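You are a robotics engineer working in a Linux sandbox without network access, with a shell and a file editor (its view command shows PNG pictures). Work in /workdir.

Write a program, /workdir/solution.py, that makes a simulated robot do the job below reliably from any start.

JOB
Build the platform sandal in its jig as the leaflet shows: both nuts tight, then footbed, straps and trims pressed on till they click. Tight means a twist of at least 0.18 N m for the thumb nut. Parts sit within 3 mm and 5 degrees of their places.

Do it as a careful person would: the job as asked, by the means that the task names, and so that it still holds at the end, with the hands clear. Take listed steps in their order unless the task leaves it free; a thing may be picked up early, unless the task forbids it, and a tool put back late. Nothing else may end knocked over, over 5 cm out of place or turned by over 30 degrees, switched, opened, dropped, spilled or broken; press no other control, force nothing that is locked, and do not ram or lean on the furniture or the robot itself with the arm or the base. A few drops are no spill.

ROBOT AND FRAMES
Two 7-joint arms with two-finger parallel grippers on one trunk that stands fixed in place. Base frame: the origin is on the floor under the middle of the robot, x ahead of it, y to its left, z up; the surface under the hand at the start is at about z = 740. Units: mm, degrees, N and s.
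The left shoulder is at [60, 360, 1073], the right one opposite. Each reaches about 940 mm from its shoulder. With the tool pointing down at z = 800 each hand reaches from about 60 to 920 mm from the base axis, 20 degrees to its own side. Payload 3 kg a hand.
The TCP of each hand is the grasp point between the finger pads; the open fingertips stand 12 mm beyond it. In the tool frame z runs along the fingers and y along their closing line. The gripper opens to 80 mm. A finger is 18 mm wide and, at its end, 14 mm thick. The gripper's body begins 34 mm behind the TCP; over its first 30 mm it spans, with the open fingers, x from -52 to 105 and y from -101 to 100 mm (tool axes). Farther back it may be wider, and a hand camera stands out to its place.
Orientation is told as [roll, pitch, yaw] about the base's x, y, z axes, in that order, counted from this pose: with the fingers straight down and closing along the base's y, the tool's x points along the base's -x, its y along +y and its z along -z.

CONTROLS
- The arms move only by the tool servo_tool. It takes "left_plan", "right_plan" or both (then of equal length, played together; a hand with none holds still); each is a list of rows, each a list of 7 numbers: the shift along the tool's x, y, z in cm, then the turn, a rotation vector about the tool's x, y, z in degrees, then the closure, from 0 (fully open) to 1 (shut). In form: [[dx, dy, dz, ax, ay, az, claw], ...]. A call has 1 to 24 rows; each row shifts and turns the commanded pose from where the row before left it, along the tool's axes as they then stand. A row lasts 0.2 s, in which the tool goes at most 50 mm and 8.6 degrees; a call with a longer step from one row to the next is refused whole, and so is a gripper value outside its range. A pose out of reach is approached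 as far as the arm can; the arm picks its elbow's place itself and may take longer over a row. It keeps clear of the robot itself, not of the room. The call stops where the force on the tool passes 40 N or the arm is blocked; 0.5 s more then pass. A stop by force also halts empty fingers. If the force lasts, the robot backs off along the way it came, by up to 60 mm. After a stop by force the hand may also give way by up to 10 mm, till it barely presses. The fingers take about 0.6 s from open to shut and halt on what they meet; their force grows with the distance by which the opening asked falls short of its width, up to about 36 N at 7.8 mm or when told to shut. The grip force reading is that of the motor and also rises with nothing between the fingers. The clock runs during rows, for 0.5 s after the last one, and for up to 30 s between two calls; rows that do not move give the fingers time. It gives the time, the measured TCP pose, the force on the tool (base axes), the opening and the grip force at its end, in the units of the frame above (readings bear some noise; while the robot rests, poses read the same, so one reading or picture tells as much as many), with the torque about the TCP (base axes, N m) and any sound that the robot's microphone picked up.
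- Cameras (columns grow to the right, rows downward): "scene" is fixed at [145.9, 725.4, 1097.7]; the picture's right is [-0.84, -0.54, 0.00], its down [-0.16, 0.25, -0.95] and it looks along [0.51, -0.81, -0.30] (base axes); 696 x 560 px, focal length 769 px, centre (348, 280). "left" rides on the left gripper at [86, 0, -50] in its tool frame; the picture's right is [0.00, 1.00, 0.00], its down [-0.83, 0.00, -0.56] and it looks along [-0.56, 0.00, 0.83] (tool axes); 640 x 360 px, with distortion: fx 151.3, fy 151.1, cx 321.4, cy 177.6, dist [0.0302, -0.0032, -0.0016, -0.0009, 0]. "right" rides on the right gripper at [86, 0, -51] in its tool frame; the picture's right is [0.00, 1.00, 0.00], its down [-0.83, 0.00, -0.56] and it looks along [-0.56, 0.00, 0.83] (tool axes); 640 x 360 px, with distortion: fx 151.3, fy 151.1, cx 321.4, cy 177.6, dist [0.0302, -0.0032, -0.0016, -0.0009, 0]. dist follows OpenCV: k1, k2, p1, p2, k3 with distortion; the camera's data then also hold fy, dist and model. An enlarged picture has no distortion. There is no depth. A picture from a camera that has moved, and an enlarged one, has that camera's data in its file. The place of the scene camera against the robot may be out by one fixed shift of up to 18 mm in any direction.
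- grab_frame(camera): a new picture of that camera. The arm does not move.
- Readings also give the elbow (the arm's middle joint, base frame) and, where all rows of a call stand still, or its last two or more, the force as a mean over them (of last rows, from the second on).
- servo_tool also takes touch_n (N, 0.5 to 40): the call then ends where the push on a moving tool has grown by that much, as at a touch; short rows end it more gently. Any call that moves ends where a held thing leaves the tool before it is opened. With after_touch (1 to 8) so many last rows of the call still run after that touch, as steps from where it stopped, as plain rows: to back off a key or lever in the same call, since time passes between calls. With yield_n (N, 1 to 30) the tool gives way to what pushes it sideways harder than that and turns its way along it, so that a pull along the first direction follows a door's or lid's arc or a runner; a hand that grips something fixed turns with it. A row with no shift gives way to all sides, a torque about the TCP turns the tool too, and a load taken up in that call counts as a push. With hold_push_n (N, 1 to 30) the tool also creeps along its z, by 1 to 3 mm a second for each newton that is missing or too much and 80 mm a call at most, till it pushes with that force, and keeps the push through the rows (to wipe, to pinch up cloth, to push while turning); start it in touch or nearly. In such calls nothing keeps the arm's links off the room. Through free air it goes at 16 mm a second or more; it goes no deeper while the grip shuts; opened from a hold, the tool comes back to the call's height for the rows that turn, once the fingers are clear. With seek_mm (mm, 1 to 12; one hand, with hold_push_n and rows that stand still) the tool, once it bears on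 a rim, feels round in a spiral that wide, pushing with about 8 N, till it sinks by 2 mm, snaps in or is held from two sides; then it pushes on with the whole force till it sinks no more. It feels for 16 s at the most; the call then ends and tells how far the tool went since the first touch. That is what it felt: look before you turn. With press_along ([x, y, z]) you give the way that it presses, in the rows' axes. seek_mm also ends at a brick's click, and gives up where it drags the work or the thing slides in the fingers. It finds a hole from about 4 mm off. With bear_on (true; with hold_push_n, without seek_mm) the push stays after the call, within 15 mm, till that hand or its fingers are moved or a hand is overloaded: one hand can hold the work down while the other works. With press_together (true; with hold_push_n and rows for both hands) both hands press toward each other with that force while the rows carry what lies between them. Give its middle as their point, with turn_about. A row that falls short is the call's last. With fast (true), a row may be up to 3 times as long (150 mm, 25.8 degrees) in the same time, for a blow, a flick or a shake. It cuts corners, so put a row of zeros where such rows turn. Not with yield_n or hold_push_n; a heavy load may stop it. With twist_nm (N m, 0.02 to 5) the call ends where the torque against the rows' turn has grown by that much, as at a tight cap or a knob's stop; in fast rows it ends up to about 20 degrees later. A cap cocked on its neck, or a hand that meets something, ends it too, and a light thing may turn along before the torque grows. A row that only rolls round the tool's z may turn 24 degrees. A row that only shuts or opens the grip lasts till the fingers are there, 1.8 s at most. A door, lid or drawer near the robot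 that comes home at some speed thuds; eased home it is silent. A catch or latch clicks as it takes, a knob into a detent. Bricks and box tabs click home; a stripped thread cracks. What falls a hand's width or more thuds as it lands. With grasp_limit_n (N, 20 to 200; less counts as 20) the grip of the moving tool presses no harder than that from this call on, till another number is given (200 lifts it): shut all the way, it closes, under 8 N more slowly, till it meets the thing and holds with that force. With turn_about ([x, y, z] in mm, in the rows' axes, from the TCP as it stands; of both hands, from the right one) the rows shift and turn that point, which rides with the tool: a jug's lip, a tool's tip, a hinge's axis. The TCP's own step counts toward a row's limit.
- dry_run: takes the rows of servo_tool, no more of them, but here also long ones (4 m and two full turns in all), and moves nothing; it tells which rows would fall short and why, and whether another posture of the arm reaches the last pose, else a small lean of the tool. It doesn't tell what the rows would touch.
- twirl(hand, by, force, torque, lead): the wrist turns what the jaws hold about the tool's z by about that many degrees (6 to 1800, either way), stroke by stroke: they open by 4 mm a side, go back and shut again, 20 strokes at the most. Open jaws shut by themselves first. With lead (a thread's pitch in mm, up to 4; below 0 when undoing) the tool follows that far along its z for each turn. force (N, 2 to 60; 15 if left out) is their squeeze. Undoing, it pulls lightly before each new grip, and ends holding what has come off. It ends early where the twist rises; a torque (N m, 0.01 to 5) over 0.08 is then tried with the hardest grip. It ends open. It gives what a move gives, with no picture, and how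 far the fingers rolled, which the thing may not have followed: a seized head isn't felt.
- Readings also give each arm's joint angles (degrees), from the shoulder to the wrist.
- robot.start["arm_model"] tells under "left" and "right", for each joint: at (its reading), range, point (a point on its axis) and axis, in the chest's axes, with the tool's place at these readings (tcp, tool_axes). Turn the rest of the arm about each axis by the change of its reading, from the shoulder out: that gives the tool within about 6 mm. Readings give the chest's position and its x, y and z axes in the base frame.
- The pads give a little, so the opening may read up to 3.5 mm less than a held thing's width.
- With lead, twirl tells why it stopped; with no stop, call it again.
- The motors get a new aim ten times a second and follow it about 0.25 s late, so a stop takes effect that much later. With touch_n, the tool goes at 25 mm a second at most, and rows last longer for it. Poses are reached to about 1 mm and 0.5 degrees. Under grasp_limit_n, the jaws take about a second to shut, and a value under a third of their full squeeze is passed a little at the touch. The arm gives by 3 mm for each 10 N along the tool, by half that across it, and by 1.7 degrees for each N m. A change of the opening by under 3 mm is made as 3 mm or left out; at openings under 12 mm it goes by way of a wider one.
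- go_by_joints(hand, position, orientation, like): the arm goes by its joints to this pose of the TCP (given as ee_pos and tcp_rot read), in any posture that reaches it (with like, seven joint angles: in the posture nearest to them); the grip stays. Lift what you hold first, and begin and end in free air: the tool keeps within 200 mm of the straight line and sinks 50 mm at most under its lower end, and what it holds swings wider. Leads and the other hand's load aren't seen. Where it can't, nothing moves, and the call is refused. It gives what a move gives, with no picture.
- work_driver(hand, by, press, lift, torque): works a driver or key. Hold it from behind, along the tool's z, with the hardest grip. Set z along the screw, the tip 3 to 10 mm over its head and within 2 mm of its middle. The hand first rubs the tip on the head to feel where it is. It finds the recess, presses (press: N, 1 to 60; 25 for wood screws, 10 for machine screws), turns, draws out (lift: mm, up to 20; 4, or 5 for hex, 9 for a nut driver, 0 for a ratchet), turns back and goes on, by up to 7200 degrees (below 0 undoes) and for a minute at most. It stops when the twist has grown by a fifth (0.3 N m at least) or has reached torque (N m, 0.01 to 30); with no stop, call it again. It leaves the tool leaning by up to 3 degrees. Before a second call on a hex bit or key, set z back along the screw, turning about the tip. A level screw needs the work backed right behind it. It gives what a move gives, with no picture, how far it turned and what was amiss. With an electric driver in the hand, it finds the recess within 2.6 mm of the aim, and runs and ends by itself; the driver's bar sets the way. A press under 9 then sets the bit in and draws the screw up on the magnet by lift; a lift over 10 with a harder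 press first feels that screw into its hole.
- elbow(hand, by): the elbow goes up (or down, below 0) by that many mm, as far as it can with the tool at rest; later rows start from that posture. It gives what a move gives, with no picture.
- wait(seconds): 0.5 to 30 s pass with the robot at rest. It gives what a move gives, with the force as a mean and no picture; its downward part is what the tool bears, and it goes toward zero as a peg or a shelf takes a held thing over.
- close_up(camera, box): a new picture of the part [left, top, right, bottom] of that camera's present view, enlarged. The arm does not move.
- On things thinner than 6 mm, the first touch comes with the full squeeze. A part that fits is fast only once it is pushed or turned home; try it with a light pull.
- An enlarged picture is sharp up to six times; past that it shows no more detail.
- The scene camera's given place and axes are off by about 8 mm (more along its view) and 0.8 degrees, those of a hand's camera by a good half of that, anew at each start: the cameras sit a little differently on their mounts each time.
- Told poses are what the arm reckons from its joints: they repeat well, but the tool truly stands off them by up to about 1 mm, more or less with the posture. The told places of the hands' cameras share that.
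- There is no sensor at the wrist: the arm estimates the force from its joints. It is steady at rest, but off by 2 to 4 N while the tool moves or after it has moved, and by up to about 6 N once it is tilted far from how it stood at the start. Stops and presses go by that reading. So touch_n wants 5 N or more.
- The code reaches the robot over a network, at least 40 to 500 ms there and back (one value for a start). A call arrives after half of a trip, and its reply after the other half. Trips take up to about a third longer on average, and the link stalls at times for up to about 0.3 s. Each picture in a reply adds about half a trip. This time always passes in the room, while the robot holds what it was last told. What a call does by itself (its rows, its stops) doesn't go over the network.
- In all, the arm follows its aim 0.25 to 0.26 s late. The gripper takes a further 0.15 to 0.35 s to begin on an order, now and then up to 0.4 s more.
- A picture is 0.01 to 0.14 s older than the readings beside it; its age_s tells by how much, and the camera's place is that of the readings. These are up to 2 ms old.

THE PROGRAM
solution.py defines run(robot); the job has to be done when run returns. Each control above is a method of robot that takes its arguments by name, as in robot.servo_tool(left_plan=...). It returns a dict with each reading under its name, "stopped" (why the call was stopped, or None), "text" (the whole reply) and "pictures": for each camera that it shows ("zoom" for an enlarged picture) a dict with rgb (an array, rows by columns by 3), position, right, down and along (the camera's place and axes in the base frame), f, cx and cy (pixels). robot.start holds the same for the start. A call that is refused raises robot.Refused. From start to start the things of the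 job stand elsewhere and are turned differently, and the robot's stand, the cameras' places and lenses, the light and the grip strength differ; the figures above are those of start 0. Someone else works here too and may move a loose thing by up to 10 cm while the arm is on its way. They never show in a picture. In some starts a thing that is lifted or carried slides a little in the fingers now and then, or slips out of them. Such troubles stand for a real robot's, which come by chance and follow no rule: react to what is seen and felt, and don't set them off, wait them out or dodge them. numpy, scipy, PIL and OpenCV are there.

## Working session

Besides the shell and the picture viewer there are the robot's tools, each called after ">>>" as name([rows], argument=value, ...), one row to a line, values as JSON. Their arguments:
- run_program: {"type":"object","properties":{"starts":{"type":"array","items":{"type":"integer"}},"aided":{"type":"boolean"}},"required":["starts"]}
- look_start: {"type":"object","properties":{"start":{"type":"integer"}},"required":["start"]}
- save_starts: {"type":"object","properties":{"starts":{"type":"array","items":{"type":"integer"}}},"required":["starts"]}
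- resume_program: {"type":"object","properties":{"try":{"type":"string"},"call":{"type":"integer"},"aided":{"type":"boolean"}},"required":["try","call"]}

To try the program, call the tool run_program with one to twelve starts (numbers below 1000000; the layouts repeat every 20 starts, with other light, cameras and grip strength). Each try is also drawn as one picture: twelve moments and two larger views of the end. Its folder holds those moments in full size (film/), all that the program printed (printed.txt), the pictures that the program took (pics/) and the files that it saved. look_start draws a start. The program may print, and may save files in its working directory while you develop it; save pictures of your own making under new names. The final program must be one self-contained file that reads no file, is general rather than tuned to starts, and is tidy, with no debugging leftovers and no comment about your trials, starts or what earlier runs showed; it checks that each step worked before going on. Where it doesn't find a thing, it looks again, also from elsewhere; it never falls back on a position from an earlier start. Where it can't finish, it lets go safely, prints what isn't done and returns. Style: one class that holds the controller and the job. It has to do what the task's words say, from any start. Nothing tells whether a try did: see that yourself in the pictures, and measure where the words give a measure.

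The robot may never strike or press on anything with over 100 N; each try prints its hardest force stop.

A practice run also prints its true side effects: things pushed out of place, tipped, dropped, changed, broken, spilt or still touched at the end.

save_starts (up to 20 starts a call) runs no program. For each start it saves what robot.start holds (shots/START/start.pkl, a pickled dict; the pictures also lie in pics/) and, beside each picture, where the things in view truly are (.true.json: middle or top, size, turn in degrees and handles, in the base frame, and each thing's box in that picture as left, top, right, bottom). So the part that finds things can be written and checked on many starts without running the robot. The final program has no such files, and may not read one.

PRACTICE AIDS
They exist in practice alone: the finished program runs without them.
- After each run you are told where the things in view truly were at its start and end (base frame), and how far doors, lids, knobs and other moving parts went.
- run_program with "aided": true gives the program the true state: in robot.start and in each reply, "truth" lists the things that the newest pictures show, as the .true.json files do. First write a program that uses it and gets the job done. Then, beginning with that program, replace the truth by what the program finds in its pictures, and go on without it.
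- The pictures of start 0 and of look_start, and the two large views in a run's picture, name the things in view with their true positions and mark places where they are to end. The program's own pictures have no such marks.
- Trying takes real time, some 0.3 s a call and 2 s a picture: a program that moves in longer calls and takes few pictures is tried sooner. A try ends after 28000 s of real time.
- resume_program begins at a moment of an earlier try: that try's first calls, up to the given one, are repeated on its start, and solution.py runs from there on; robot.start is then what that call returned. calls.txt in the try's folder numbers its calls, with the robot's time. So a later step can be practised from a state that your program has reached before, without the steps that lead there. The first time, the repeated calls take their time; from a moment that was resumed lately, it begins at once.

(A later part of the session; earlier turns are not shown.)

```bash
cd /workdir; cat src/g_job.py
```

```text
    # ---- Handling parts ----

    def reach_for(self, part, plan):
        """Brings the open hand to the part, looking on the way; gives up if the part lies elsewhere."""
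        hand, goal = plan.hand, part.pose @ plan.grip.pose
        self.claw[hand] = 1 - plan.grip.gap / 80
        for distance, go in ((100, self.travel), (45, self.move)):
            go(hand, backed(goal, distance))
            self.inspect(hand, part)
            shift, angle = apart(goal, part.pose @ plan.grip.pose)
            if shift > 7 or angle > 12:
                self.move(hand, backed(goal, 100))
                return False
            goal = part.pose @ plan.grip.pose
        if self.feel(hand, goal, 10) and apart(self.aim[hand], goal)[0] > 3:
            self.move(hand, backed(self.aim[hand], 80))
            raise Trouble(f"the hand met something on its way to the {part.kind}")
        return True

    def take(self, part, plan):
        """Shuts the fingers on the part and lifts it."""
        hand, width = plan.hand, plan.grip.width
        self.set_gap(hand, 0)
        if not 0.75 * width - 4 < self.gap(hand) < width + 4:
            self.let_go(hand, plan.grip.gap)
            raise Trouble(f"the fingers missed the {part.kind}")
        self.parts = [other for other in self.parts if other is not part]
        self.load[hand] = SimpleNamespace(kind=part.kind, pose=inverse(plan.grip.pose), gap=plan.grip.gap,
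                                          width=self.gap(hand), source=self.aim[hand])
        self.move(hand, raised(self.aim[hand], 30), stride=15)
        self.check_load(hand)

    def check_load(self, hand):
        """Sees how the part sits between the fingers."""
        load = self.load[hand]
        view = self.shoot(hand, self.cloud(load.kind, self.pose(hand) @ load.pose), margin=12)
        self.check_hold(hand)

        def tried(x=0, z=0, pitch=0):
            guess = view.tool @ frame((x, 0, z), (0, pitch, 0)) @ load.pose
            return self.fit([view], load.kind, guess, (3, 1, 3, 2, 6, 2), about=view.tool)

        pose, quality = tried()
        if quality < 0.76:
            others = itertools.starmap(tried, itertools.product((-6, 0, 6), (0, 6), (-12, 0, 12)))
            pose, quality = max([(pose, quality + 0.05), *others], key=lambda other: other[1])
        if quality < 0.3:
            raise Trouble(f"the {load.kind} is not in the fingers as it should be")
        load.pose = inverse(view.tool) @ pose

    def let_go(self, hand, gap):
        self.set_gap(hand, gap)
        self.load[hand] = None
        self.move(hand, backed(self.aim[hand], 100), stride=25)

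    def set_down(self, hand, goal):
        """Lays the held part on the board, with the tool at the goal or where the part touches."""
        load = self.load[hand]
        self.travel(hand, raised(goal, 40))
        self.feel(hand, raised(goal, -1), 6)
        self.let_go(hand, load.gap)

    def drag(self, part, plan):
        """Draws a part over the board with the fingertips that rest on it."""
        hand, way = plan.hand, (plan.seat - part.pose)[:3, 3] * (1, 1, 0)
        self.feel(hand, raised(self.aim[hand], -8), 5)
        self.push(hand, self.between(hand, self.aim[hand], frame(way) @ self.aim[hand], stride=3.5), 6)
        self.move(hand, raised(self.aim[hand], 100))
        part.pose = frame(-0.1 * way) @ plan.end
        self.inspect(hand, part, doubt=20 + 0.2 * np.linalg.norm(way))

    def shift(self, part):
        """Moves a part to where it is easier to take; tells whether there was a way to try."""
        if plan := self.first_sound(part, self.plans_aside(part)):
            if self.reach_for(part, plan):
                self.take(part, plan)
                self.set_down(plan.hand, plan.seat @ plan.grip.pose)
                self.parts.append(SimpleNamespace(kind=part.kind, pose=plan.seat))
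        elif part.kind not in STRAPS and (plan := self.first_sound(part, self.drag_plans(part))):
            if self.reach_for(part, plan):
                self.drag(part, plan)
        return bool(plan)

    def fetch(self, kind):
        """Gets a part into a hand so that it can go on its seat, first moving it or its neighbours if need be."""
        for _ in range(8):
            parts = sorted((part for part in self.parts if part.kind == kind),
                           key=lambda part: apart(part.pose, self.sandal)[0])
            if not parts:
                raise Trouble(f"no {kind} was found")
            for part in parts:
                if plan := self.first_sound(part, self.direct_plans(part, part.pose)):
                    if self.reach_for(part, plan):
                        self.take(part, plan)
                        return plan
                    break
            else:
                if not any(self.shift(part) for part in itertools.chain(parts, self.blockers(parts[0]))):
                    break
        raise Trouble(f"no hand can take the {kind} where it lies")

    def hemmed_in(self, part):
        """Whether the sandal will have grown into the way of the hand when it is this part's turn."""
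        its_turn = max(index for index, step in enumerate(STEPS) if step.kind == part.kind)
        grips = [grip for grip in self.grips[part.kind] if grip.final or part.kind in STRAPS]
        cloud = np.vstack([self.room, *self.sandal_solids(its_turn), self.cloud(part.kind, part.pose)])
        return not any(hold.cost < 6 for hold in self.holds(part.pose, grips, cloud))

    def clear_round(self):
        """Moves the parts away that the growing sandal would hem in."""
        for part in [part for part in self.parts if part.kind not in (*SOLES, STEPS[self.done].kind)]:
            if self.hemmed_in(part):
                self.shift(part)

    # ---- Fitting parts to the sandal ----

    def sight(self, hand, kind, pose, spread):
        """Fits a part that is on the sandal, near the given pose, to a new picture."""
        view = self.shoot(hand, self.cloud(kind, pose))
        if load := self.load[hand]:
            self.blank(view, [self.cloud(load.kind, view.tool @ load.pose)])
        pose, quality = self.fit([view], kind, pose, spread)
        return pose, quality * self.colour_match(view, kind, pose) if kind in SOLES else quality

    def sight_seat(self, hand, step, seat):
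        """Where a seat is, by a look at what bears it."""
        if step.kind in TRIMS:
            expected = raised(self.seat(step), PLATE)
            pose, quality = self.sight(hand, "plate", expected, (2, 2, 0.2, 0.1, 0.1, 0.01))
        else:
            expected = self.seat(self.top_sole(self.done))
            pose, quality = self.sight(hand, self.top_sole(self.done).kind, expected, (2, 2, 1.5, 0.3, 0.3, 1.5))
        seen = pose @ inverse(expected) @ frame(self.seat(step)[:3, 3], seat[:3, :3])
        return frame(seen[:3, 3], [0, 0, heading(seen[:3, 0])]) if quality > 0.4 else seat

    @staticmethod
    def top_sole(steps):
        return [step for step in STEPS[:steps] if step.kind in SOLES][-1]

    def lower(self, hand, step, seat):
        """Lowers the held part into its guide till it bears; where it misses, lifts it and tries beside that.

        It never rubs sideways, which would tip the tall sandal out of its jig.
        """
        load, top = self.load[hand], step.rise
        for count, hop in enumerate(HOPS):
            if count % 8 == 0 and step.kind not in SOLES:
                self.travel(hand, raised(seat @ inverse(load.pose), 100))
                seat = self.sight_seat(hand, step, seat)
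            if count % 8 == 0 or step.kind in (*SOLES, *STRAPS):
                self.travel(hand, raised(seat @ inverse(load.pose), step.rise + 15))
                self.check_load(hand)
            goal = frame(hop) @ seat @ inverse(load.pose)
            if self.clearance(raised(goal, 3), load.width + 4, self.obstacles()) < 0.5:
                raise Trouble(f"the {step.kind} has slid too far in the fingers")
            self.move(hand, raised(goal, step.rise + 7), raised(goal, step.rise + 4), stride=6)
            self.feel(hand, raised(goal, max(step.rise - 12, -2)), 6, stride=4)
            height = self.pose(hand)[2, 3] - goal[2, 3]
            self.note("   hop", count, goal[:3, :3].T @ hop, goal[:3, :3].T @ (self.pose(hand)[:3, 3] - goal[:3, 3] + hop) , round(height, 1), self.clicked)
            self.check_hold(hand)
            if height > step.rise + 4 and count > 2:
                break
            top = np.clip(height, top, step.rise + 1.5)
            if self.clicked or height < top - step.sink and (step.fixing != "stack" or self.slide_home(hand, goal)):
                return
            self.move(hand, raised(goal, step.rise + 7), stride=8)
        raise Trouble(f"the {step.kind} would not go onto its seat")

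    def slide_home(self, hand, goal):
        """Slides a layer down the studs; tells whether it got to the goal."""
        self.feel(hand, raised(goal, -2), 14, stride=3)
        return self.pose(hand)[2, 3] - goal[2, 3] < 2.5

    def press(self, hand):
        """Presses down, harder and harder, till there is a click or the fingers slide."""
        start = self.pose(hand)[2, 3]
        for force in (12, 20, 26, 30, 30):
            if not self.clicked and self.pose(hand)[2, 3] > start - 8:
                self.push(hand, [self.aim[hand]] * 8, force)
                self.note("   press", force, self.pose(hand)[2, 3] - start, self.state[f"{hand}_ft_force"], self.state.get("heard"))
        if not self.clicked and self.pose(hand)[2, 3] > start - 8:
            self.play(hand, [raised(self.aim[hand], -1), *[raised(self.aim[hand], -2)] * 8])
        self.ease(hand)

    def sound_hold(self, pose, grips, failing):
        """A plan that brings a hand to one of these grips on a part that stays where it is."""
        cloud = self.obstacles()
        plan = self.first_sound(SimpleNamespace(pose=pose), self.plans(self.holds(pose, grips, cloud), [pose], cloud))
        if not plan:
            raise Trouble(failing)
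        return plan

    def press_on(self, step, pose):
        """Presses a part that sits at this pose down onto its seat with shut fingers."""
        top = (-30 if step.kind in SOLES else 0, 0, self.shapes[step.kind].top + TIP + 2)
        grips = [grip(top, turn([0, 0, yaw])[0], -UP, 0) for yaw in range(0, 360, 30)]
        seat = self.seat(step)
        plan = self.sound_hold(seat, grips, f"no hand can press on the {step.kind}")
        hand, tool = plan.hand, seat @ plan.grip.pose
        self.claw[hand] = 1.0
        self.travel(hand, raised(tool, 30 + pose[2, 3] - seat[2, 3]))
        self.feel(hand, raised(tool, -8), 6 if step.fixing == "click" else 15)
        if step.fixing == "click":
            self.press(hand)
        self.move(hand, raised(tool, 100))
        return hand

    def screw_down(self, hand):
        """Runs the nut between the fingers down its stud and tightens it."""
        self.load[hand] = None
        for _ in range(5):
            stopped = self.call("twirl", hand=hand, by=1800, force=15, torque=0.25, lead=PITCH)["stopped"] or ""
            self.aim[hand], self.claw[hand] = self.pose(hand), 1 - self.gap(hand) / 80
            self.note("   twirl", stopped, self.pose(hand)[:3, 3])
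            if "nothing" in stopped:
                raise Trouble("the nut came off its stud")
            if "twist" in stopped and self.tighten(hand):
                return
        raise Trouble("the nut did not get tight")

    def tighten(self, hand):
        """Turns the nut with the hardest grip, at most till the fingers slip over a corner; tells whether it is tight."""
        point = self.aim[hand][:3, 3]
        self.move(hand, frame(point, self.attitude(hand, point, self.bearing(hand, point) - 45 * SIDES[hand])))
        gap, rest, twists = self.gap(hand), self.state[f"{hand}_ft_torque"][2], [0.0]
        self.set_gap(hand, 0)
        while len(twists) < 20 and twists[-1] < 0.4 and not twists[-1] < max(twists) > TIGHT:
            self.play(hand, [self.aim[hand] @ frame(rotation=(0, 0, 4))])
            twists.append(self.state[f"{hand}_ft_torque"][2] - rest)
        self.note("   twists", np.round(twists, 2).tolist())
        self.set_gap(hand, gap)
        return max(twists) > TIGHT

    def look_at_seat(self, hand, step, turned=0):
        yaw = self.spelled(hand, self.aim[hand])[5] + turned
        self.look_from(hand, placed(self.seat(step), self.shapes[step.kind].middle), 190,
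                       [(yaw + more, lean) for more in (0, 40, -40, 80, -80, 130, -130) for lean in (0, 15, 30)])

    def sits(self, hand, step):
        """Looks whether a part is on its seat, and how the sandal now lies in its jig."""
        middle = frame(self.shapes[step.kind].middle)
        sole = self.top_sole(self.done + 1)
        for turned in (0, 50):
            self.look_at_seat(hand, step, turned)
            pose, quality = self.sight(hand, sole.kind, self.seat(sole), (3, 3, 3, 2, 2, 3))
            if quality > 0.6 and apart(pose, self.seat(sole))[0] < 5 and slant(pose) < 3:
                self.sandal = frame([*pose[:2, 3], self.level()], [0, 0, heading(pose[:3, 0])])
            if sole is not step:
                pose, quality = self.sight(hand, step.kind, self.seat(step), (3, 3, 3, 2, 2, 8))
            if quality > 0.52 and apart(pose @ middle, self.seat(step) @ middle)[0] < 4 and slant(pose) < 5:
                return True
        return False

    def finish(self, hand, step):
        """Checks a part that has been put on, after pressing it home if it has not clicked yet."""
        if step.fixing == "click" and not self.clicked and (part := self.perched(hand, step)):
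            hand = self.press_on(step, part.pose)
        if step.fixing == "click" and not self.clicked:
            raise Trouble(f"the {step.kind} did not click home")
        if not self.sits(hand, step):
            raise Trouble(f"the {step.kind} does not sit as it should")

    def carry_out(self, step):
        if self.done >= 3:
            self.clear_round()
        plan = self.fetch(step.kind)
        hand = self.fitter = plan.hand
        self.clicked = False
        self.lower(hand, step, plan.seat)
        if step.fixing == "screw":
            self.screw_down(hand)
        elif step.fixing == "click":
            self.press(hand)
        if step.kind in TRIMS and not self.clicked:     # it would fall off if it were let go
            raise Trouble(f"the {step.kind} did not click home")
        self.let_go(hand, plan.grip.gap)
        self.finish(hand, step)

    # ---- After a mishap ----

    def free_hands(self):
        """Lays back what a hand still holds, and lifts empty fingers clear."""
        for hand in SIDES:
            if self.holding(hand):
                self.move(hand, raised(self.aim[hand], 50), stride=15)
                self.set_down(hand, self.load[hand].source)
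            elif self.aim[hand][2, 3] < self.level() + 200:
                self.let_go(hand, min(self.gap(hand) + 10, 80))
            self.load[hand] = None
            self.set_gap(hand, 80)

    def perched(self, hand, step):
        """Looks for the step's part on its guide, above its seat or on it; gives it if it is there."""
        self.look_at_seat(hand, step)
        seat, seen = self.seat(step), []
        for height in np.linspace(0, step.rise, int(step.rise / 6) + 2):
            pose, quality = self.sight(hand, step.kind, raised(seat, height), (3, 3, 4, 4, 4, 8))
            x, y, z = pose[:3, 3] - seat[:3, 3]
            if quality > (0.52 if step.kind in STRAPS else 0.6) and np.hypot(x, y) < 4 and -4 < z < step.rise + 4 and slant(pose) < 10:
                seen.append(SimpleNamespace(kind=step.kind, pose=pose, quality=quality))
        return max(seen, key=lambda part: part.quality, default=None)

    def take_up(self, step):
        """Finishes the step if its part has been left on its guide; tells whether it had."""
        hand = self.fitter
        part = hand and self.perched(hand, step)
        if not part:
            return False
        if step.fixing == "screw":
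            part.pose = raised(self.seat(step), max(part.pose[2, 3] - self.seat(step)[2, 3], 0) + 1)
            grips = [grip for grip in self.grips[step.kind] if grip.final]
            plan = self.sound_hold(part.pose, grips, f"no hand can reach the {step.kind}")
            hand, tool = plan.hand, part.pose @ plan.grip.pose
            self.claw[hand] = 1 - plan.grip.gap / 80
            self.travel(hand, raised(tool, 40))
            self.feel(hand, tool, 8)
            self.set_gap(hand, 0)
            self.screw_down(hand)
            self.let_go(hand, plan.grip.gap)
        elif step.fixing == "stack":
            hand = self.press_on(step, part.pose)
        self.finish(hand, step)
        return True

    def build(self):
        """Takes the steps in their order, with several tries at each."""
        tries, troubles = 0, Counter()
        while self.done < len(STEPS) and tries < TRIES and ALIKE not in troubles.values():
            try:
                self.attempt(STEPS[self.done], again=tries > 0)
                self.done, self.fitter = self.done + 1, None
                tries, troubles = 0, Counter()
            except (Trouble, self.robot.Refused) as trouble:
                print(f"Step {self.done + 1}: {trouble}.")
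                tries += 1
                troubles[str(trouble)] += not isinstance(trouble, Slip)
        self.withdraw()

    def attempt(self, step, again):
        if again:
            self.free_hands()
            if self.take_up(step):
                return
        if not len(self.room):
            self.find_jig()
        if again or not self.surveys:
            self.survey()
        self.carry_out(step)

    def withdraw(self):
        """Takes the hands clear and tells what is not done."""
        try:
            if self.done < len(STEPS):
                self.free_hands()
            for hand in SIDES:
                self.park(hand)
        except (Trouble, self.robot.Refused) as trouble:
            print(f"The hands are not parked: {trouble}.")
        missing = ", ".join(step.kind for step in STEPS[self.done:])
        print(f"Not fitted: {missing}." if missing else "The sandal is built.")
```

```bash
cd /workdir; cat src/b_robot.py src/f_plan.py
```

```text
class Trouble(Exception):
    """A step did not work out."""


class Slip(Trouble):
    """A part has left the fingers."""


class SandalBuilder:
    def __init__(self, robot):
        self.robot = robot
        self.state = robot.start
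        self.shapes = kit_shapes()
        self.grips = {kind: (strap_grips if kind in STRAPS else flat_grips)(kind, model)
                      for kind, model in self.shapes.items()}
        self.bias = {hand: np.zeros(3) for hand in SIDES}       # brings both arms' readings into one frame
        self.aim = {hand: self.pose(hand) for hand in SIDES}    # the pose that the rows so far add up to
        self.claw = dict.fromkeys(SIDES, 0.0)
        self.load = dict.fromkeys(SIDES)
        self.optics, self.lens, self.shoulder = {}, {}, {}
        for hand in SIDES:
            picture = self.optics[hand] = robot.start["pictures"][hand]
            axes = Rotation.from_matrix(np.column_stack([picture[key] for key in ("right", "down", "along")]))
            self.lens[hand] = inverse(self.pose(hand)) @ frame(picture["position"], axes.as_matrix())
            self.shoulder[hand] = (np.array(robot.start["arm_model"][hand]["point"][0])
                                   @ np.array(robot.start["chest axes"]) + robot.start["chest position"])
        self.board = self.sandal = None
        self.room = np.zeros((0, 3))
        self.parts = []         # the loose parts
        self.done = 0           # how many of the steps are done
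        self.fitter = None      # the hand that has set out for the seat in this step
        self.barred = []        # hands and the poses that they turned out not to reach
        self.surveys = 0
        self.clicked = False

    # ---- Moving ----

    def call(self, control, **arguments):
        reply = getattr(self.robot, control)(**arguments)
        if "left_ee_pos" in reply:
            self.state = reply
        self.clicked |= any(sound in str(reply.get("heard")) for sound in ("snap", "click"))
        return reply

    def pose(self, hand):
        rotation = Rotation.from_euler("xyz", self.state[f"{hand}_tcp_rot"], degrees=True)
        return frame(self.state[f"{hand}_ee_pos"] + self.bias[hand], rotation.as_matrix() @ DOWN)

    def gap(self, hand):
        return self.state[f"{hand}_grip_width"]

    def holding(self, hand):
        return self.load[hand] and self.gap(hand) > self.load[hand].width / 2 - 0.5

    def check_hold(self, hand):
        if self.load[hand] and not self.holding(hand):
            raise Slip(f"the {self.load[hand].kind} has slipped out of the fingers")

    def bearing(self, hand, point):
        return heading(point - self.shoulder[hand])

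    def attitude(self, hand, point, yaw, lean=0.0, sway=0.0):
        """A tool rotation: the fingers lean away from the shoulder and sway across that."""
        tilt = turn([0, 0, self.bearing(hand, point)]) @ (sway, -lean, 0)
        return turn(tilt) @ turn([0, 0, yaw]) @ DOWN

    def spelled(self, hand, pose):
        """A pose as position, tilt and a yaw that is counted within the wrist's range."""
        axis = -pose[:3, 2]
        tilt = unit(np.cross(UP, axis)) * np.degrees(np.arccos(np.clip(axis[2], -1, 1)))
        middle = self.bearing(hand, pose[:3, 3]) - 45 * SIDES[hand]
        yaw = heading(turn(-tilt) @ -pose[:3, 0])
        return np.r_[pose[:3, 3], tilt[:2], middle + (yaw - middle + 180) % 360 - 180]

    def between(self, hand, start, goal, stride=45.0, swing=8.0):
        """The poses, a row apart, that lead from one pose to another."""
        a, b = self.spelled(hand, start), self.spelled(hand, goal)
        turning = np.linalg.norm(b[3:5] - a[3:5]) + abs(b[5] - a[5])
        count = int(max(np.linalg.norm(b[:3] - a[:3]) / stride, turning / swing)) + 1
        return [frame(x[:3], turn([*x[3:5], 0]) @ turn([0, 0, x[5]]) @ DOWN)
                for x in np.linspace(a, b, count + 1)[1:]]

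    def through(self, hand, goals, start=None, **pace):
        poses = [self.aim[hand] if start is None else start]
        for goal in goals:
            if max(apart(poses[-1], goal)) > 0.01:
                poses += self.between(hand, poses[-1], goal, **pace)
        return poses[1:] or poses

    def rows(self, hand, poses):
        steps = [inverse(a) @ b for a, b in zip([self.aim[hand], *poses], poses)]
        return [[*(step[:3, 3] / 10).tolist(), *rotvec(step).tolist(), self.claw[hand]] for step in steps]

    def play(self, hand, poses, **options):
        """Takes the tool through the poses; tells why it stopped, if it did."""
        for first in range(0, len(poses), 24):
            batch = poses[first:first + 24]
            stopped = self.call("servo_tool", **{f"{hand}_plan": self.rows(hand, batch)}, **options)["stopped"]
            self.aim[hand] = batch[-1]
            if stopped:
                self.aim[hand] = self.pose(hand)
                return stopped
        return None

    def push(self, hand, poses, force, **options):
        """Goes through the poses while pressing straight down; afterwards the aim lies under the tool."""
        stopped = self.play(hand, poses, hold_push_n=force, press_along=(-self.aim[hand][2, :3]).tolist(), **options)
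        if not stopped:
            give = GIVE * (1 + self.aim[hand][2, 2] ** 2) / 2 * self.state[f"{hand}_ft_force"][2]
            self.aim[hand] = raised(self.aim[hand], self.pose(hand)[2, 3] - give - self.aim[hand][2, 3])
        return stopped

    def ease(self, hand):
        """Stops pressing."""
        self.play(hand, self.through(hand, [raised(self.aim[hand], self.pose(hand)[2, 3] - self.aim[hand][2, 3])]))

    def move(self, hand, *goals, **pace):
        """A move through free air, at whose end the reckoned aim is checked against the reading."""
        stopped = self.play(hand, self.through(hand, goals, **pace))
        error = inverse(self.aim[hand]) @ self.pose(hand)
        distance, angle = apart(self.aim[hand], self.pose(hand))
        share = 1.0 if distance > 1.5 or angle > 0.8 else 0.3
        self.aim[hand] = self.aim[hand] @ frame(share * error[:3, 3], share * rotvec(error))
        self.check_hold(hand)
        if distance > 10:
            self.barred.append((hand, goals[-1]))
        if stopped or distance > 10:
            raise Trouble(f"the {hand} arm did not get through ({stopped or 'out of reach'})")

    def feel(self, hand, goal, force, stride=5.0):
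        """A slow move that ends at a touch; tells whether there was one."""
        return bool(self.play(hand, self.through(hand, [goal], stride=stride), touch_n=force))

    def set_gap(self, hand, gap):
        self.claw[hand] = float(np.clip(1 - gap / 80, 0, 1))
        if self.play(hand, [self.aim[hand]]):       # a stop halts the fingers
            self.play(hand, [self.aim[hand]])

    def strain(self, hand, pose):
        """How near a pose is to the end of the arm's reach or the wrist's range; beyond 1 it is past it."""
        axis = pose[:3, 2]
        wrist = pose[:3, 3] - WRIST * axis - self.shoulder[hand]
        along = wrist @ axis
        across = np.linalg.norm(wrist - along * axis) - WRIST_OFFSET
        stretch = np.hypot(across, along)
        spread = np.arccos(min((stretch ** 2 + FOREARM ** 2 - UPPER_ARM ** 2) / (2 * stretch * FOREARM), 1))
        bend = np.degrees(np.arctan2(across, along) - spread) - 12
        twist = self.spelled(hand, pose)[5] - self.bearing(hand, pose[:3, 3]) + 45 * SIDES[hand]
        return max(abs(stretch - 513) / 195, abs(twist) / 152, abs(bend - 75) / 90)

    def can_follow(self, hand, goals):
        """Asks the robot whether the arm gets through these poses."""
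        poses = self.through(hand, goals, stride=1000, swing=70)
        try:
            reply = self.call("dry_run", **{f"{hand}_plan": self.rows(hand, poses)})
        except self.robot.Refused:
            return False
        return f"{hand} hand would fall short" not in reply


    # ---- Keeping clear ----

    def level(self):
        return TABLE + BOARD if self.board is None else self.board[2, 3]

    def ground(self, points, overhang=0.0):
        """The height of the board or the table under the points."""
        if self.board is None:
            return np.full(points.shape[:-1], self.level())
        local = (points[..., :2] - self.board[:2, 3]) @ self.board[:2, :2]
        low, high = np.transpose([BOARD_X, BOARD_Y])
        return self.level() - BOARD * (np.maximum(low - local, local - high).max(axis=-1) > overhang)

    def cloud(self, kind, pose):
        return placed(pose, self.shapes[kind].cloud)

    def seat(self, step, yaw=0):
        return self.sandal @ frame((step.x, 0, step.z), (0, 0, yaw))

    def sandal_solids(self, steps=None):
        """Clouds of the sandal's parts, as it stands or after so many steps."""
        if self.sandal is None:
            return []
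        studs = [np.vstack([at_height(ring(4, 8, x), z) for z in np.linspace(OUTSOLE, STUD_TOP, 15)]) for x in STUDS]
        return ([placed(self.sandal, stud) for stud in studs] + [self.cloud("outsole", self.sandal)]
                + [self.cloud(step.kind, self.seat(step)) for step in STEPS[:steps or self.done]])

    def obstacles(self, but=None):
        return np.vstack([self.room, *self.sandal_solids(),
                          *(self.cloud(part.kind, part.pose) for part in self.parts if part is not but)])

    @staticmethod
    def distance(pose, boxes, cloud, most=30.0):
        """How far the cloud's points keep from boxes in the pose's frame, up to `most`."""
        local = placed(inverse(pose), cloud)
        near = (local > boxes[:, 0].min(axis=0) - most) & (local < boxes[:, 1].max(axis=0) + most)
        local = local[near.all(axis=1)].T
        outside = np.maximum(boxes[:, 0, :, None] - local, local - boxes[:, 1, :, None])
        return outside.max(axis=1).min(initial=most)

    def clearance(self, tool, gap, cloud, load=None):
        """The room round a hand and its load; that over the ground, which is well known, counts more."""
        boxes = hand_boxes(gap)
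        x, y, z = placed(inverse(tool), cloud[cloud[:, 2] > self.level() + 30]).T
        wrist = np.hypot(np.maximum(np.hypot(x, y) - WRIST_SWEEP, 0), z + WRIST).min(initial=np.inf)
        room = min(self.distance(tool, boxes, cloud), wrist - WRIST_RADIUS)
        points = placed(tool, boxes[:, CORNERS, (0, 1, 2)].reshape(-1, 3))
        if load:
            room = min(room, self.distance(tool @ load.pose, self.shapes[load.kind].box[None], cloud))
            points = np.vstack([points, self.cloud(load.kind, tool @ load.pose)])
        return min(room, 4 * (points[:, 2] - self.ground(points)).min())

    def effort(self, hand, tool, gap, cloud):
        """How awkward it is to bring the hand to this pose and away again; infinite if it can't be done."""
        if tool[2, 2] > -0.57 or any(arm == hand and all(np.less(apart(tool, pose), (130, 20)))
                                     for arm, pose in self.barred):
            return np.inf
        strain = max(self.strain(hand, pose) for pose in (tool, backed(tool, 100), raised(tool, 110)))
        room = 12.0
        for pose in (tool, *(backed(tool, d) for d in (15, 35, 65, 100)), *(raised(tool, h) for h in (20, 50, 100))):
            if strain > 1 or room < 1.5:
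                return np.inf
            room = min(room, self.clearance(pose, gap, cloud))
        return 10 / max(room, 0.1) + strain ** 4 + slant(tool) / 40

    def travel(self, hand, goal):
        """Goes to the goal over whatever is in the way, and no higher than need be."""
        start, cloud = self.aim[hand], self.obstacles()

        def room(pose):
            return self.clearance(pose, 80 * (1 - self.claw[hand]), cloud, self.load[hand])

        needed = np.clip(room(goal) - 0.5, 4.0, 14.5)
        for height in min(start[2, 3], goal[2, 3]) + np.arange(0, 300, 25):
            up, over = (raised(pose, max(height - pose[2, 3], 0)) for pose in (start, goal))
            if all(room(pose) > needed for pose in self.through(hand, [over], up, stride=15)):
                break
        self.move(hand, up, over, goal)

    def wound(self, hand):
        """Whether the arm has drifted far from the posture in which its joints have room to all sides."""
        angles = self.state[f"{hand}_joint angles"]
        return abs(angles[2]) > 50 or abs(angles[4]) > 100

    def park(self, hand):
        spot = frame(self.shoulder[hand] + np.multiply(PARK, (1, SIDES[hand], 1)), DOWN)
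        if apart(self.aim[hand], spot)[0] > 10:
            self.travel(hand, spot)
        if self.wound(hand):
            self.call("go_by_joints", hand=hand, position=self.state[f"{hand}_ee_pos"],
                      orientation=self.state[f"{hand}_tcp_rot"], like=UPRIGHT)
            self.aim[hand] = self.pose(hand)

    def make_way(self, hand):
        """Takes the other arm aside, and unwinds this one."""
        for each in SIDES:
            if each != hand or self.wound(hand):
                self.park(each)

    def look_from(self, hand, point, distance, attitudes):
        """Takes the camera to look at a point, in the first of the attitudes that the arm can take."""
        self.make_way(hand)
        for attitude in attitudes:
            pose = self.viewpoint(hand, point, distance, self.attitude(hand, point, *attitude))
            if (self.strain(hand, pose) < 1 and self.clearance(pose, 80, self.obstacles()) > 10
                    and self.can_follow(hand, [pose])):
                return self.travel(hand, pose)
        raise Trouble(f"the {hand} camera can't get a view")

    # ---- Choosing how to take a part ----

    def holds(self, pose, grips, cloud):
        """The easiest ways for each hand to take a part where it lies."""
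        found = []
        for hand in SIDES:
            rated = [SimpleNamespace(hand=hand, grip=grip, cost=self.effort(hand, pose @ grip.pose, grip.gap, cloud))
                     for grip in grips]
            found += best_first(rated)[:12]
        return found

    def plans(self, holds, seats, cloud):
        """The ways, best first, of taking a part with one of the holds and putting it on one of the seats."""
        return best_first([
            SimpleNamespace(hand=hold.hand, grip=hold.grip, seat=seat,
                            cost=hold.cost + self.effort(hold.hand, seat @ hold.grip.pose, hold.grip.gap, cloud))
            for hold in holds for seat in seats])

    def direct_plans(self, part, pose):
        """Ways of taking a part, if it lay so, straight to the next seat for its kind."""
        step = next(step for step in STEPS[self.done:] if step.kind == part.kind)
        seats = [self.seat(step, yaw) for yaw in range(0, 360, self.shapes[step.kind].period)]
        others = self.obstacles(but=part)
        grips = [grip for grip in self.grips[part.kind] if grip.final]
        return self.plans(self.holds(pose, grips, np.vstack([others, self.cloud(part.kind, pose)])), seats, others)

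    def spare_seats(self, part):
        """For each free spot, the nearest on the board first, the poses in which a part could lie there."""
        box = self.shapes[part.kind].box[None]
        tilts = [(0, 90, 0), (0, -90, 0), (0, 0, 0)] if part.kind in STRAPS else [(0, 0, 0)]
        rests = [frame(rotation=(0, 0, yaw)) @ self.resting(part.kind, turn(tilt))
                 for tilt in tilts for yaw in range(0, 360, 90 if part.kind in SOLES else 30)]
        others = self.obstacles(but=part)
        keep_off = [(others[others[:, 2] > self.level()], 40)]
        keep_off += [(self.cloud(sole.kind, sole.pose), 100) for sole in self.parts if sole.kind in SOLES and sole is not part]
        spots = [self.board @ frame((side * x, y, z)) for side in (1, -1) for x, y, z in SPARE_SPOTS]
        for spot in sorted(spots, key=lambda spot: (-round(spot[2, 3]), apart(spot, part.pose)[0])):
            yield [spot @ rest for rest in rests
                   if all(self.distance(spot @ rest, box, cloud, room) >= room for cloud, room in keep_off)]

    def plans_aside(self, part):
        """Ways of moving a part to a spot from which it can go straight to its seat."""
        others = self.obstacles(but=part)
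        holds = self.holds(part.pose, self.grips[part.kind], self.obstacles())
        for spares in self.spare_seats(part) if holds else ():
            plans, found = self.plans(holds, spares, others), []
            for spare in spares:
                ways = [plan for plan in plans if plan.seat is spare][:2]
                onward = ways and self.direct_plans(part, spare)
                for plan in ways if onward else ():
                    plan.cost += onward[0].cost
                    found.append(plan)
            yield from best_first(found)[:4]

    def drag_ends(self, part):
        """Where a flat part could be drawn without meeting what is fixed: the best few places to take it from."""
        cloud, middle = self.cloud(part.kind, part.pose), self.middle(part)
        fixed = [*self.sandal_solids(), *(placed(self.board, corners(box)) for box in (*FIXTURES, LEAFLET))]
        if self.ground(middle) < self.level():
            fixed.append(placed(self.board, at_height(oblong(*BOARD_X, *BOARD_Y), 0)))
        loose = [self.cloud(other.kind, other.pose) for other in self.parts if other is not part]
        rest, ends = self.resting(part.kind, turn([0, 0, heading(part.pose[:3, 0])])), []
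        lengths = (60, 90, 130, 180) if part.kind in SOLES else (30, 60, 90)
        for way, length in itertools.product(at_height(ring(1), 0), lengths):
            gaps = plan_gaps(cloud, fixed + loose, np.linspace(0, length, 10)[:, None] * way)
            met = gaps.min(axis=0) < np.minimum(gaps[0], 5) - 1.5
            spot = middle + length * way
            if not met[:len(fixed)].any() and all(abs(placed(inverse(self.board), spot)[:2]) < (420, 205)):
                cramped = np.clip(100 - gaps[-1, :len(fixed)].min(), 0, None) + np.clip(30 - gaps[-1], 0, 30).sum()
                ends.append(SimpleNamespace(pose=frame([*spot[:2], self.ground(spot)]) @ rest, way=length * way,
                                            cost=length / 90 + cramped / 20 + 2 * met.sum()))
        ends, others = best_first(ends)[:30], self.obstacles(but=part)
        grips = [grip for grip in self.grips[part.kind] if grip.final]
        for end in ends:        # a part lags behind the fingers, so it should be handy a little short of the end
            end.cost += min([30, *(hold.cost for hold in self.holds(frame(-0.2 * end.way) @ end.pose, grips, others))])
        return [end.pose for end in best_first(ends)[:6]]

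    def drag_plans(self, part):
        """Ways of drawing a flat part to a better place, pressing on it where it lies lowest."""
        model, others, ends = self.shapes[part.kind], self.obstacles(but=part), self.drag_ends(part)
        spots = SOLE_SPOTS if part.kind in SOLES else [(0, 0)]
        for spot in sorted(spots, key=lambda spot: round(part.pose[2, :2] @ spot / 8)):
            holds = self.holds(part.pose, drag_grips(part.kind, model, spot), others)
            for end in ends:
                touch = (*spot, model.face)
                seat = frame(placed(end, touch) - placed(part.pose, touch)) @ part.pose
                for plan in self.plans(holds, [seat], others)[:3]:
                    path = self.between(plan.hand, part.pose @ plan.grip.pose, seat @ plan.grip.pose, stride=12)
                    if all(self.clearance(tool, plan.grip.gap, others) > 1.5 for tool in path):
                        yield SimpleNamespace(**vars(plan), end=end)

    def blockers(self, part):
        """The loose parts that stand in the way of a hand that would take this one."""
        model = self.shapes[part.kind]
        grips = self.grips[part.kind] + (drag_grips(part.kind, model, SOLE_SPOTS[0]) if part.kind in SOLES else [])
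        for hold in best_first(self.holds(part.pose, grips, np.vstack([self.room, *self.sandal_solids()]))):
            tools = [backed(part.pose @ hold.grip.pose, distance) for distance in (0, 35)]
            for other in [other for other in self.parts if other is not part]:
                if min(self.clearance(tool, hold.grip.gap, self.cloud(other.kind, other.pose)) for tool in tools) < 3:
                    yield other

    def first_sound(self, part, plans):
        """The first of the plans that the arm says it can follow."""
        for plan in itertools.islice(plans, 12):
            self.make_way(plan.hand)
            pick, place = part.pose @ plan.grip.pose, plan.seat @ plan.grip.pose
            if self.can_follow(plan.hand, [backed(pick, 100), pick, raised(pick, 100), raised(place, 110), place]):
                return plan
        return None
```

```bash
cd /workdir; cat src/c_vision.py src/d_find.py
```

```text
    # ---- Looking ----

    def viewpoint(self, hand, point, distance, rotation):
        """The tool pose from which the camera sees the point well clear of the fingers."""
        ray = turn([0, -22, 0]) @ UP
        return frame(point - rotation @ (self.lens[hand][:3, 3] + distance * ray), rotation)

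    def shoot(self, hand, points, margin=10.0):
        """An enlarged picture that shows these points with a margin (mm) round them."""
        optics = self.optics[hand]
        local = placed(inverse(self.pose(hand) @ self.lens[hand]), points)
        depth = np.maximum(local[:, 2:], 10.0)
        flat = np.clip(local[:, :2] / depth, -2, 2)
        radial = 1 + np.polyval([optics["dist"][1], optics["dist"][0], 0], (flat ** 2).sum(axis=1))
        pixels = (optics["cx"], optics["cy"]) + optics["f"] * flat * radial[:, None]
        spare = optics["f"] * margin / depth
        low, high = (pixels - spare).min(axis=0), (pixels + spare).max(axis=0)
        size = np.array(optics["rgb"].shape[1::-1])
        finest = max(optics["f"] / (3 * np.median(depth)), 1 / 6)      # three pixels to a mm will do
        half = size / 2 * min(max(*((high - low) / size), finest), 1)
        middle = np.clip((low + high) / 2, half, size - half)
        box = np.round(np.r_[middle - half, middle + half]).astype(int).tolist()
        picture = self.call("close_up", camera=hand, box=box)["pictures"]["zoom"]
        view = SimpleNamespace(hand=hand, tool=self.pose(hand), f=picture["f"], rgb=np.array(picture["rgb"]),
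                               centre=np.array([picture["cx"], picture["cy"]]), blurs={})
        view.free = np.pad(np.ones(np.subtract(view.rgb.shape[:2], 8), np.uint8), 4)
        own = [*hand_boxes(self.gap(hand))[:4], ((-32, -101, -36), (32, 101, -34))]
        self.blank(view, [placed(view.tool, corners(box)) for box in own])
        colours = np.log(view.rgb[::4, ::4][view.free[::4, ::4] > 0] + 12.0)
        colours = colours[colours.sum(axis=1) > np.percentile(colours.sum(axis=1), 30)]
        tint = np.ptp(colours, axis=1)
        view.grey = np.median(colours[tint <= np.percentile(tint, 25)], axis=0)
        return view

    def blank(self, view, solids):
        """Leaves what these solids hide out of the view."""
        view.free &= 1 - cv2.dilate(self.cover(view, solids), np.ones((7, 7), np.uint8))

    def camera(self, view, lens=None):
        """The true pose of the camera that took the view."""
        return view.tool @ (self.lens[view.hand] if lens is None else lens)

    def project(self, view, points, camera=None):
        local = placed(inverse(self.camera(view) if camera is None else camera), points)
        return view.centre + view.f * local[..., :2] / np.maximum(local[..., 2:], 5.0)

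    @staticmethod
    def sample(image, pixels):
        pixels = pixels.astype(np.float32)
        if pixels.ndim == 2:
            return SandalBuilder.sample(image, pixels[:, None])[:, 0]
        return cv2.remap(image, pixels[..., 0], pixels[..., 1], cv2.INTER_LINEAR)

    @staticmethod
    def blurred(view, sigma):
        if sigma not in view.blurs:
            view.blurs[sigma] = cv2.GaussianBlur(view.rgb.astype(np.float32), (0, 0), sigma)
        return view.blurs[sigma]

    def cover(self, view, solids):
        """A mask of the pixels on which convex solids (given by their corners) fall."""
        mask = np.zeros(view.rgb.shape[:2], np.uint8)
        for solid in solids:
            pixels = np.clip(self.project(view, solid), -3000, 3000)
            cv2.fillConvexPoly(mask, cv2.convexHull(np.round(pixels * 8).astype(np.int32)), 1, shift=3)
        return mask

    def shown_edges(self, view, model, pose):
        """The edge samples that should show: their indices, pixels and outward normals."""
        eye = placed(inverse(pose), self.camera(view)[:3, 3]) - model.point
        one, two = ((face * eye).sum(axis=1) > 0 for face in (model.one, model.two))
        index = np.flatnonzero((one ^ two) | (model.crease & one))
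        point = model.point[index]
        pixels, ahead, outside = (self.project(view, placed(pose, point + 0.1 * step)) for step in
                                  (0, model.tangent[index], model.one[index] + model.two[index]))
        normals = unit(ahead - pixels)[:, ::-1] * (1, -1)
        walls = self.project(view, placed(pose, point + 0.1 * model.two[index]))
        outside = np.where(model.crease[index, None], walls, outside)
        normals *= np.where(((outside - pixels) * normals).sum(axis=1) < 0, -1, 1)[:, None]
        keep = self.sample(view.free, pixels) > 0
        if model.skin is not None:
            body = self.cover(view, placed(pose, model.skin))
            keep &= model.crease[index] | (self.sample(body, pixels + 3 * normals) == 0)
        return index[keep], pixels[keep], normals[keep]

    # ---- Fitting a part's edges to pictures ----

    def match(self, view, model, pose, reach):
        """For each shown edge sample, the likeliest edge of the picture within `reach` pixels."""
        index, pixels, normals = self.shown_edges(view, model, pose)
        if len(index) < 10:
            return None
        fine = reach <= 3
        step = reach / 8
        offsets = np.arange(-11, 12) * step
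        image = self.blurred(view, 0.8 if fine else 1.5 if reach < 16 else 3.0)
        line = self.sample(image, pixels[:, None] + offsets[:, None] * normals[:, None])
        if fine:
            strength = np.linalg.norm(line[:, 1:-5] - line[:, 5:-1], axis=2) / (line.mean(axis=(1, 2))[:, None] + 30)
        else:
            line = np.log(line + 12)
            drop = sum(line[:, 3 - k:20 - k] - line[:, 3 + k:20 + k] for k in (1, 2, 3)) / 3
            cue = model.cue[index]
            signed = np.einsum("nsc,nc->ns", drop, cue)
            contrast = np.linalg.norm(drop, axis=2) * 0.4
            strength = np.where(cue.any(axis=1)[:, None], np.maximum(signed, 0) + 0.15 * contrast, contrast)
        best = np.argmax(strength * np.exp(-0.5 * (offsets[3:-3] / reach) ** 2), axis=1)
        rows, inner = np.arange(len(best)), np.clip(best, 1, 15)
        before, peak, after = (strength[rows, inner + k] for k in (-1, 0, 1))
        shift = np.clip(0.5 * (before - after) / np.minimum(before - 2 * peak + after, -1e-6), -1, 1)
        weight = peak ** 2 / (peak ** 2 + (0.04 if fine else 0.08) ** 2) * (best == inner)
        offset = (inner - 8 + shift) * step
        return SimpleNamespace(view=view, index=index, points=model.point[index], pixels=pixels, normals=normals,
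                               found=pixels + offset[:, None] * normals, offset=offset, weight=weight)

    def misfit(self, match, pose, lens=None):
        pixels = self.project(match.view, placed(pose, match.points), self.camera(match.view, lens))
        return ((pixels - match.found) * match.normals).sum(axis=1)

    @staticmethod
    def solve(misfits, weights, start, spread, scale, rounds=3):
        """Robust least squares; `spread` is how far each unknown is expected to be from zero."""
        x = np.array(start, float)
        for _ in range(rounds):
            error = misfits(x)
            slopes = np.column_stack([(misfits(x + step) - error) / 0.01 for step in 0.01 * np.eye(len(x))])
            weight = weights / (1 + (error / scale) ** 2) ** 2 / (3 * scale) ** 2
            x -= np.linalg.solve(slopes.T @ (slopes * weight[:, None]) + np.diag(spread ** -2.0),
                                 slopes.T @ (weight * error) + x / spread ** 2)
        return x

    def fit(self, views, kind, guess, spread, about=None, reaches=NEAR):
        """Refines a pose; gives it with the share of its edges that the pictures confirm.

        `spread` is the doubt in the guess: shifts and turns along the axes of the frame `about`.
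        """
        model = self.shapes[kind]
        if about is None:
            about = frame(placed(guess, model.middle))
        local = inverse(about) @ guess

        def posed(x):
            return about @ frame(x[:3], x[3:]) @ local

        x = np.zeros(6)
        for reach in (*reaches, None):
            matches = [self.match(view, model, posed(x), reach or 3) for view in views]
            matches = [match for match in matches if match]
            if not matches:
                return guess, 0.0
            weights = np.concatenate([match.weight for match in matches])
            if reach:
                x = self.solve(lambda y: np.concatenate([self.misfit(m, posed(y)) for m in matches]),
                               weights, x, np.array(spread, float), reach / 2, rounds=2)
        offsets = np.concatenate([match.offset for match in matches])
        quality = np.mean(weights * np.exp(-(offsets / 1.5) ** 2))
        if kind in STRAPS:      # glitter has edges everywhere, so the outline must also part red from the rest
            drops = np.concatenate([self.red_drop(match)[~model.crease[match.index]] for match in matches] + [[0]])
            quality = np.sqrt(quality * np.mean(np.clip((drops - 0.15) / 0.3, 0, 1)))
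        return posed(x), float(quality)

    def colour_match(self, view, kind, pose):
        """How well, from 0 to 1, the picture shows the colour of a flat part's face at this pose."""
        model = self.shapes[kind]
        pixels = self.project(view, placed(pose, at_height(0.6 * model.outline, model.face)))
        colours = np.log(self.sample(self.blurred(view, 1.5), pixels) + 12) - view.grey
        shown = colours[self.sample(view.free, pixels) > 0]
        return likeness(kind, np.median(shown, axis=0)) if len(shown) else 0.0

    def red_drop(self, match):
        """By how much the picture is redder just inside each of the model's edges than just outside."""
        line = match.pixels[:, None] + np.array([[-7], [-2], [2.5]]) * match.normals[:, None]
        red = np.log(self.sample(self.blurred(match.view, 0.8), line) + 12) @ RED
        return red[:, :2].max(axis=1) - red[:, 2]


    # ---- Finding the jig ----

    def find_outsole(self):
        """Looks for the outsole from over the table, and from elsewhere if it isn't there."""
        for (x, y), hand in itertools.product(((600, 180), (750, 100), (450, 350)), SIDES):
            point = np.array([x, y * SIDES[hand], TABLE])
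            self.look_from(hand, point, 380, [(-178 * SIDES[hand], lean) for lean in (22, 30, 38)])
            view = self.shoot(hand, point + corners([(-230, -350, 0), (230, 350, 0)]), margin=0)
            for guess in self.guesses([view], "outsole", x + np.array([-220, 220]), point[1] + np.array([-400, 400]), 2):
                pose, quality = self.fit([view], "outsole", guess, (10, 10, 10, 1, 1, 5))
                if quality > 0.6:
                    return frame([*pose[:2, 3], self.level()], [0, 0, heading(pose[:3, 0])])
        raise Trouble("the outsole was not found")

    def find_jig(self):
        """Finds the outsole in its jig, checks both cameras on it and maps what stands round it."""
        self.board = self.sandal = self.find_outsole()
        seen = {hand: self.calibrate(hand, self.board) for hand in SIDES}
        mean = np.mean(list(seen.values()), axis=0)
        self.board = self.sandal = frame(mean[:3, 3], [0, 0, heading(mean[:3, 0])])
        for hand in SIDES:
            self.bias[hand] = mean[:3, 3] - seen[hand][:3, 3]
            self.aim[hand] = frame(self.bias[hand]) @ self.aim[hand]
        rim = oblong(*BOARD_X, *BOARD_Y)
        solids = [at_height(spaced(np.vstack([rim, rim[:1]]), 4), -2)]
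        for (x0, y0, low), (x1, y1, high) in FIXTURES:
            walls = spaced(oblong(x0, x1, y0, y1)[[0, 1, 2, 3, 0]], 6)
            solids += [at_height(walls, z) for z in np.arange(high, low, -12)]
            solids.append(at_height(grid((x0, x1), (y0, y1), 16).reshape(-1, 2), high))
        slope = spaced(np.array(LEAFLET)[:, 1:], 6)
        solids += [np.insert(slope, 0, x, axis=1) for x in np.linspace(LEAFLET[0][0], LEAFLET[1][0], 60)]
        self.room = placed(self.board, np.vstack(solids))

    def calibrate(self, hand, outsole):
        """Finds how the hand's camera sits on its mount, from views all round the outsole."""
        model, told = self.shapes["outsole"], self.lens[hand]
        spread = np.array([6, 6, 6, 0.5, 0.5, 0.5, 20, 20, 10, 0.2, 0.2, 3])
        x, views = np.zeros(12), []

        def unpack(y):
            return outsole @ frame(y[6:9], y[9:]), told @ frame(y[:3], y[3:6])

        def adjust(matches, scales):
            weights = np.concatenate([match.weight for match in matches])
            for scale in scales:
                x[:] = self.solve(lambda y: np.concatenate([self.misfit(m, *unpack(y)) for m in matches]),
                                  weights, x, spread, scale)
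            self.lens[hand] = unpack(x)[1]

        matches = []
        for yaw, lean, sway, distance in CALIBRATION_VIEWS:
            guess = unpack(x)[0]
            point = guess[:3, 3]
            yaw = self.bearing(hand, point) - SIDES[hand] * yaw
            try:
                self.look_from(hand, point, distance, [(yaw, lean + more, sway) for more in (0, 8, -8, 16)])
            except Trouble:
                continue
            view = self.shoot(hand, placed(guess, model.cloud), margin=20 if len(views) < 3 else 10)
            seen, quality = self.fit([view], "outsole", guess, (12, 12, 12, 1, 1, 3), reaches=FAR)
            if quality > 0.3:
                views.append(view)
                matches.append(self.match(view, model, seen, 3))
                adjust(matches, (30, 8, 2))
        if len(views) < 4:
            raise Trouble(f"the {hand} camera could not be checked on the outsole")
        for reach in (3, 2):
            adjust([self.match(view, model, unpack(x)[0], reach) for view in views], (1,))
        return unpack(x)[0]
```

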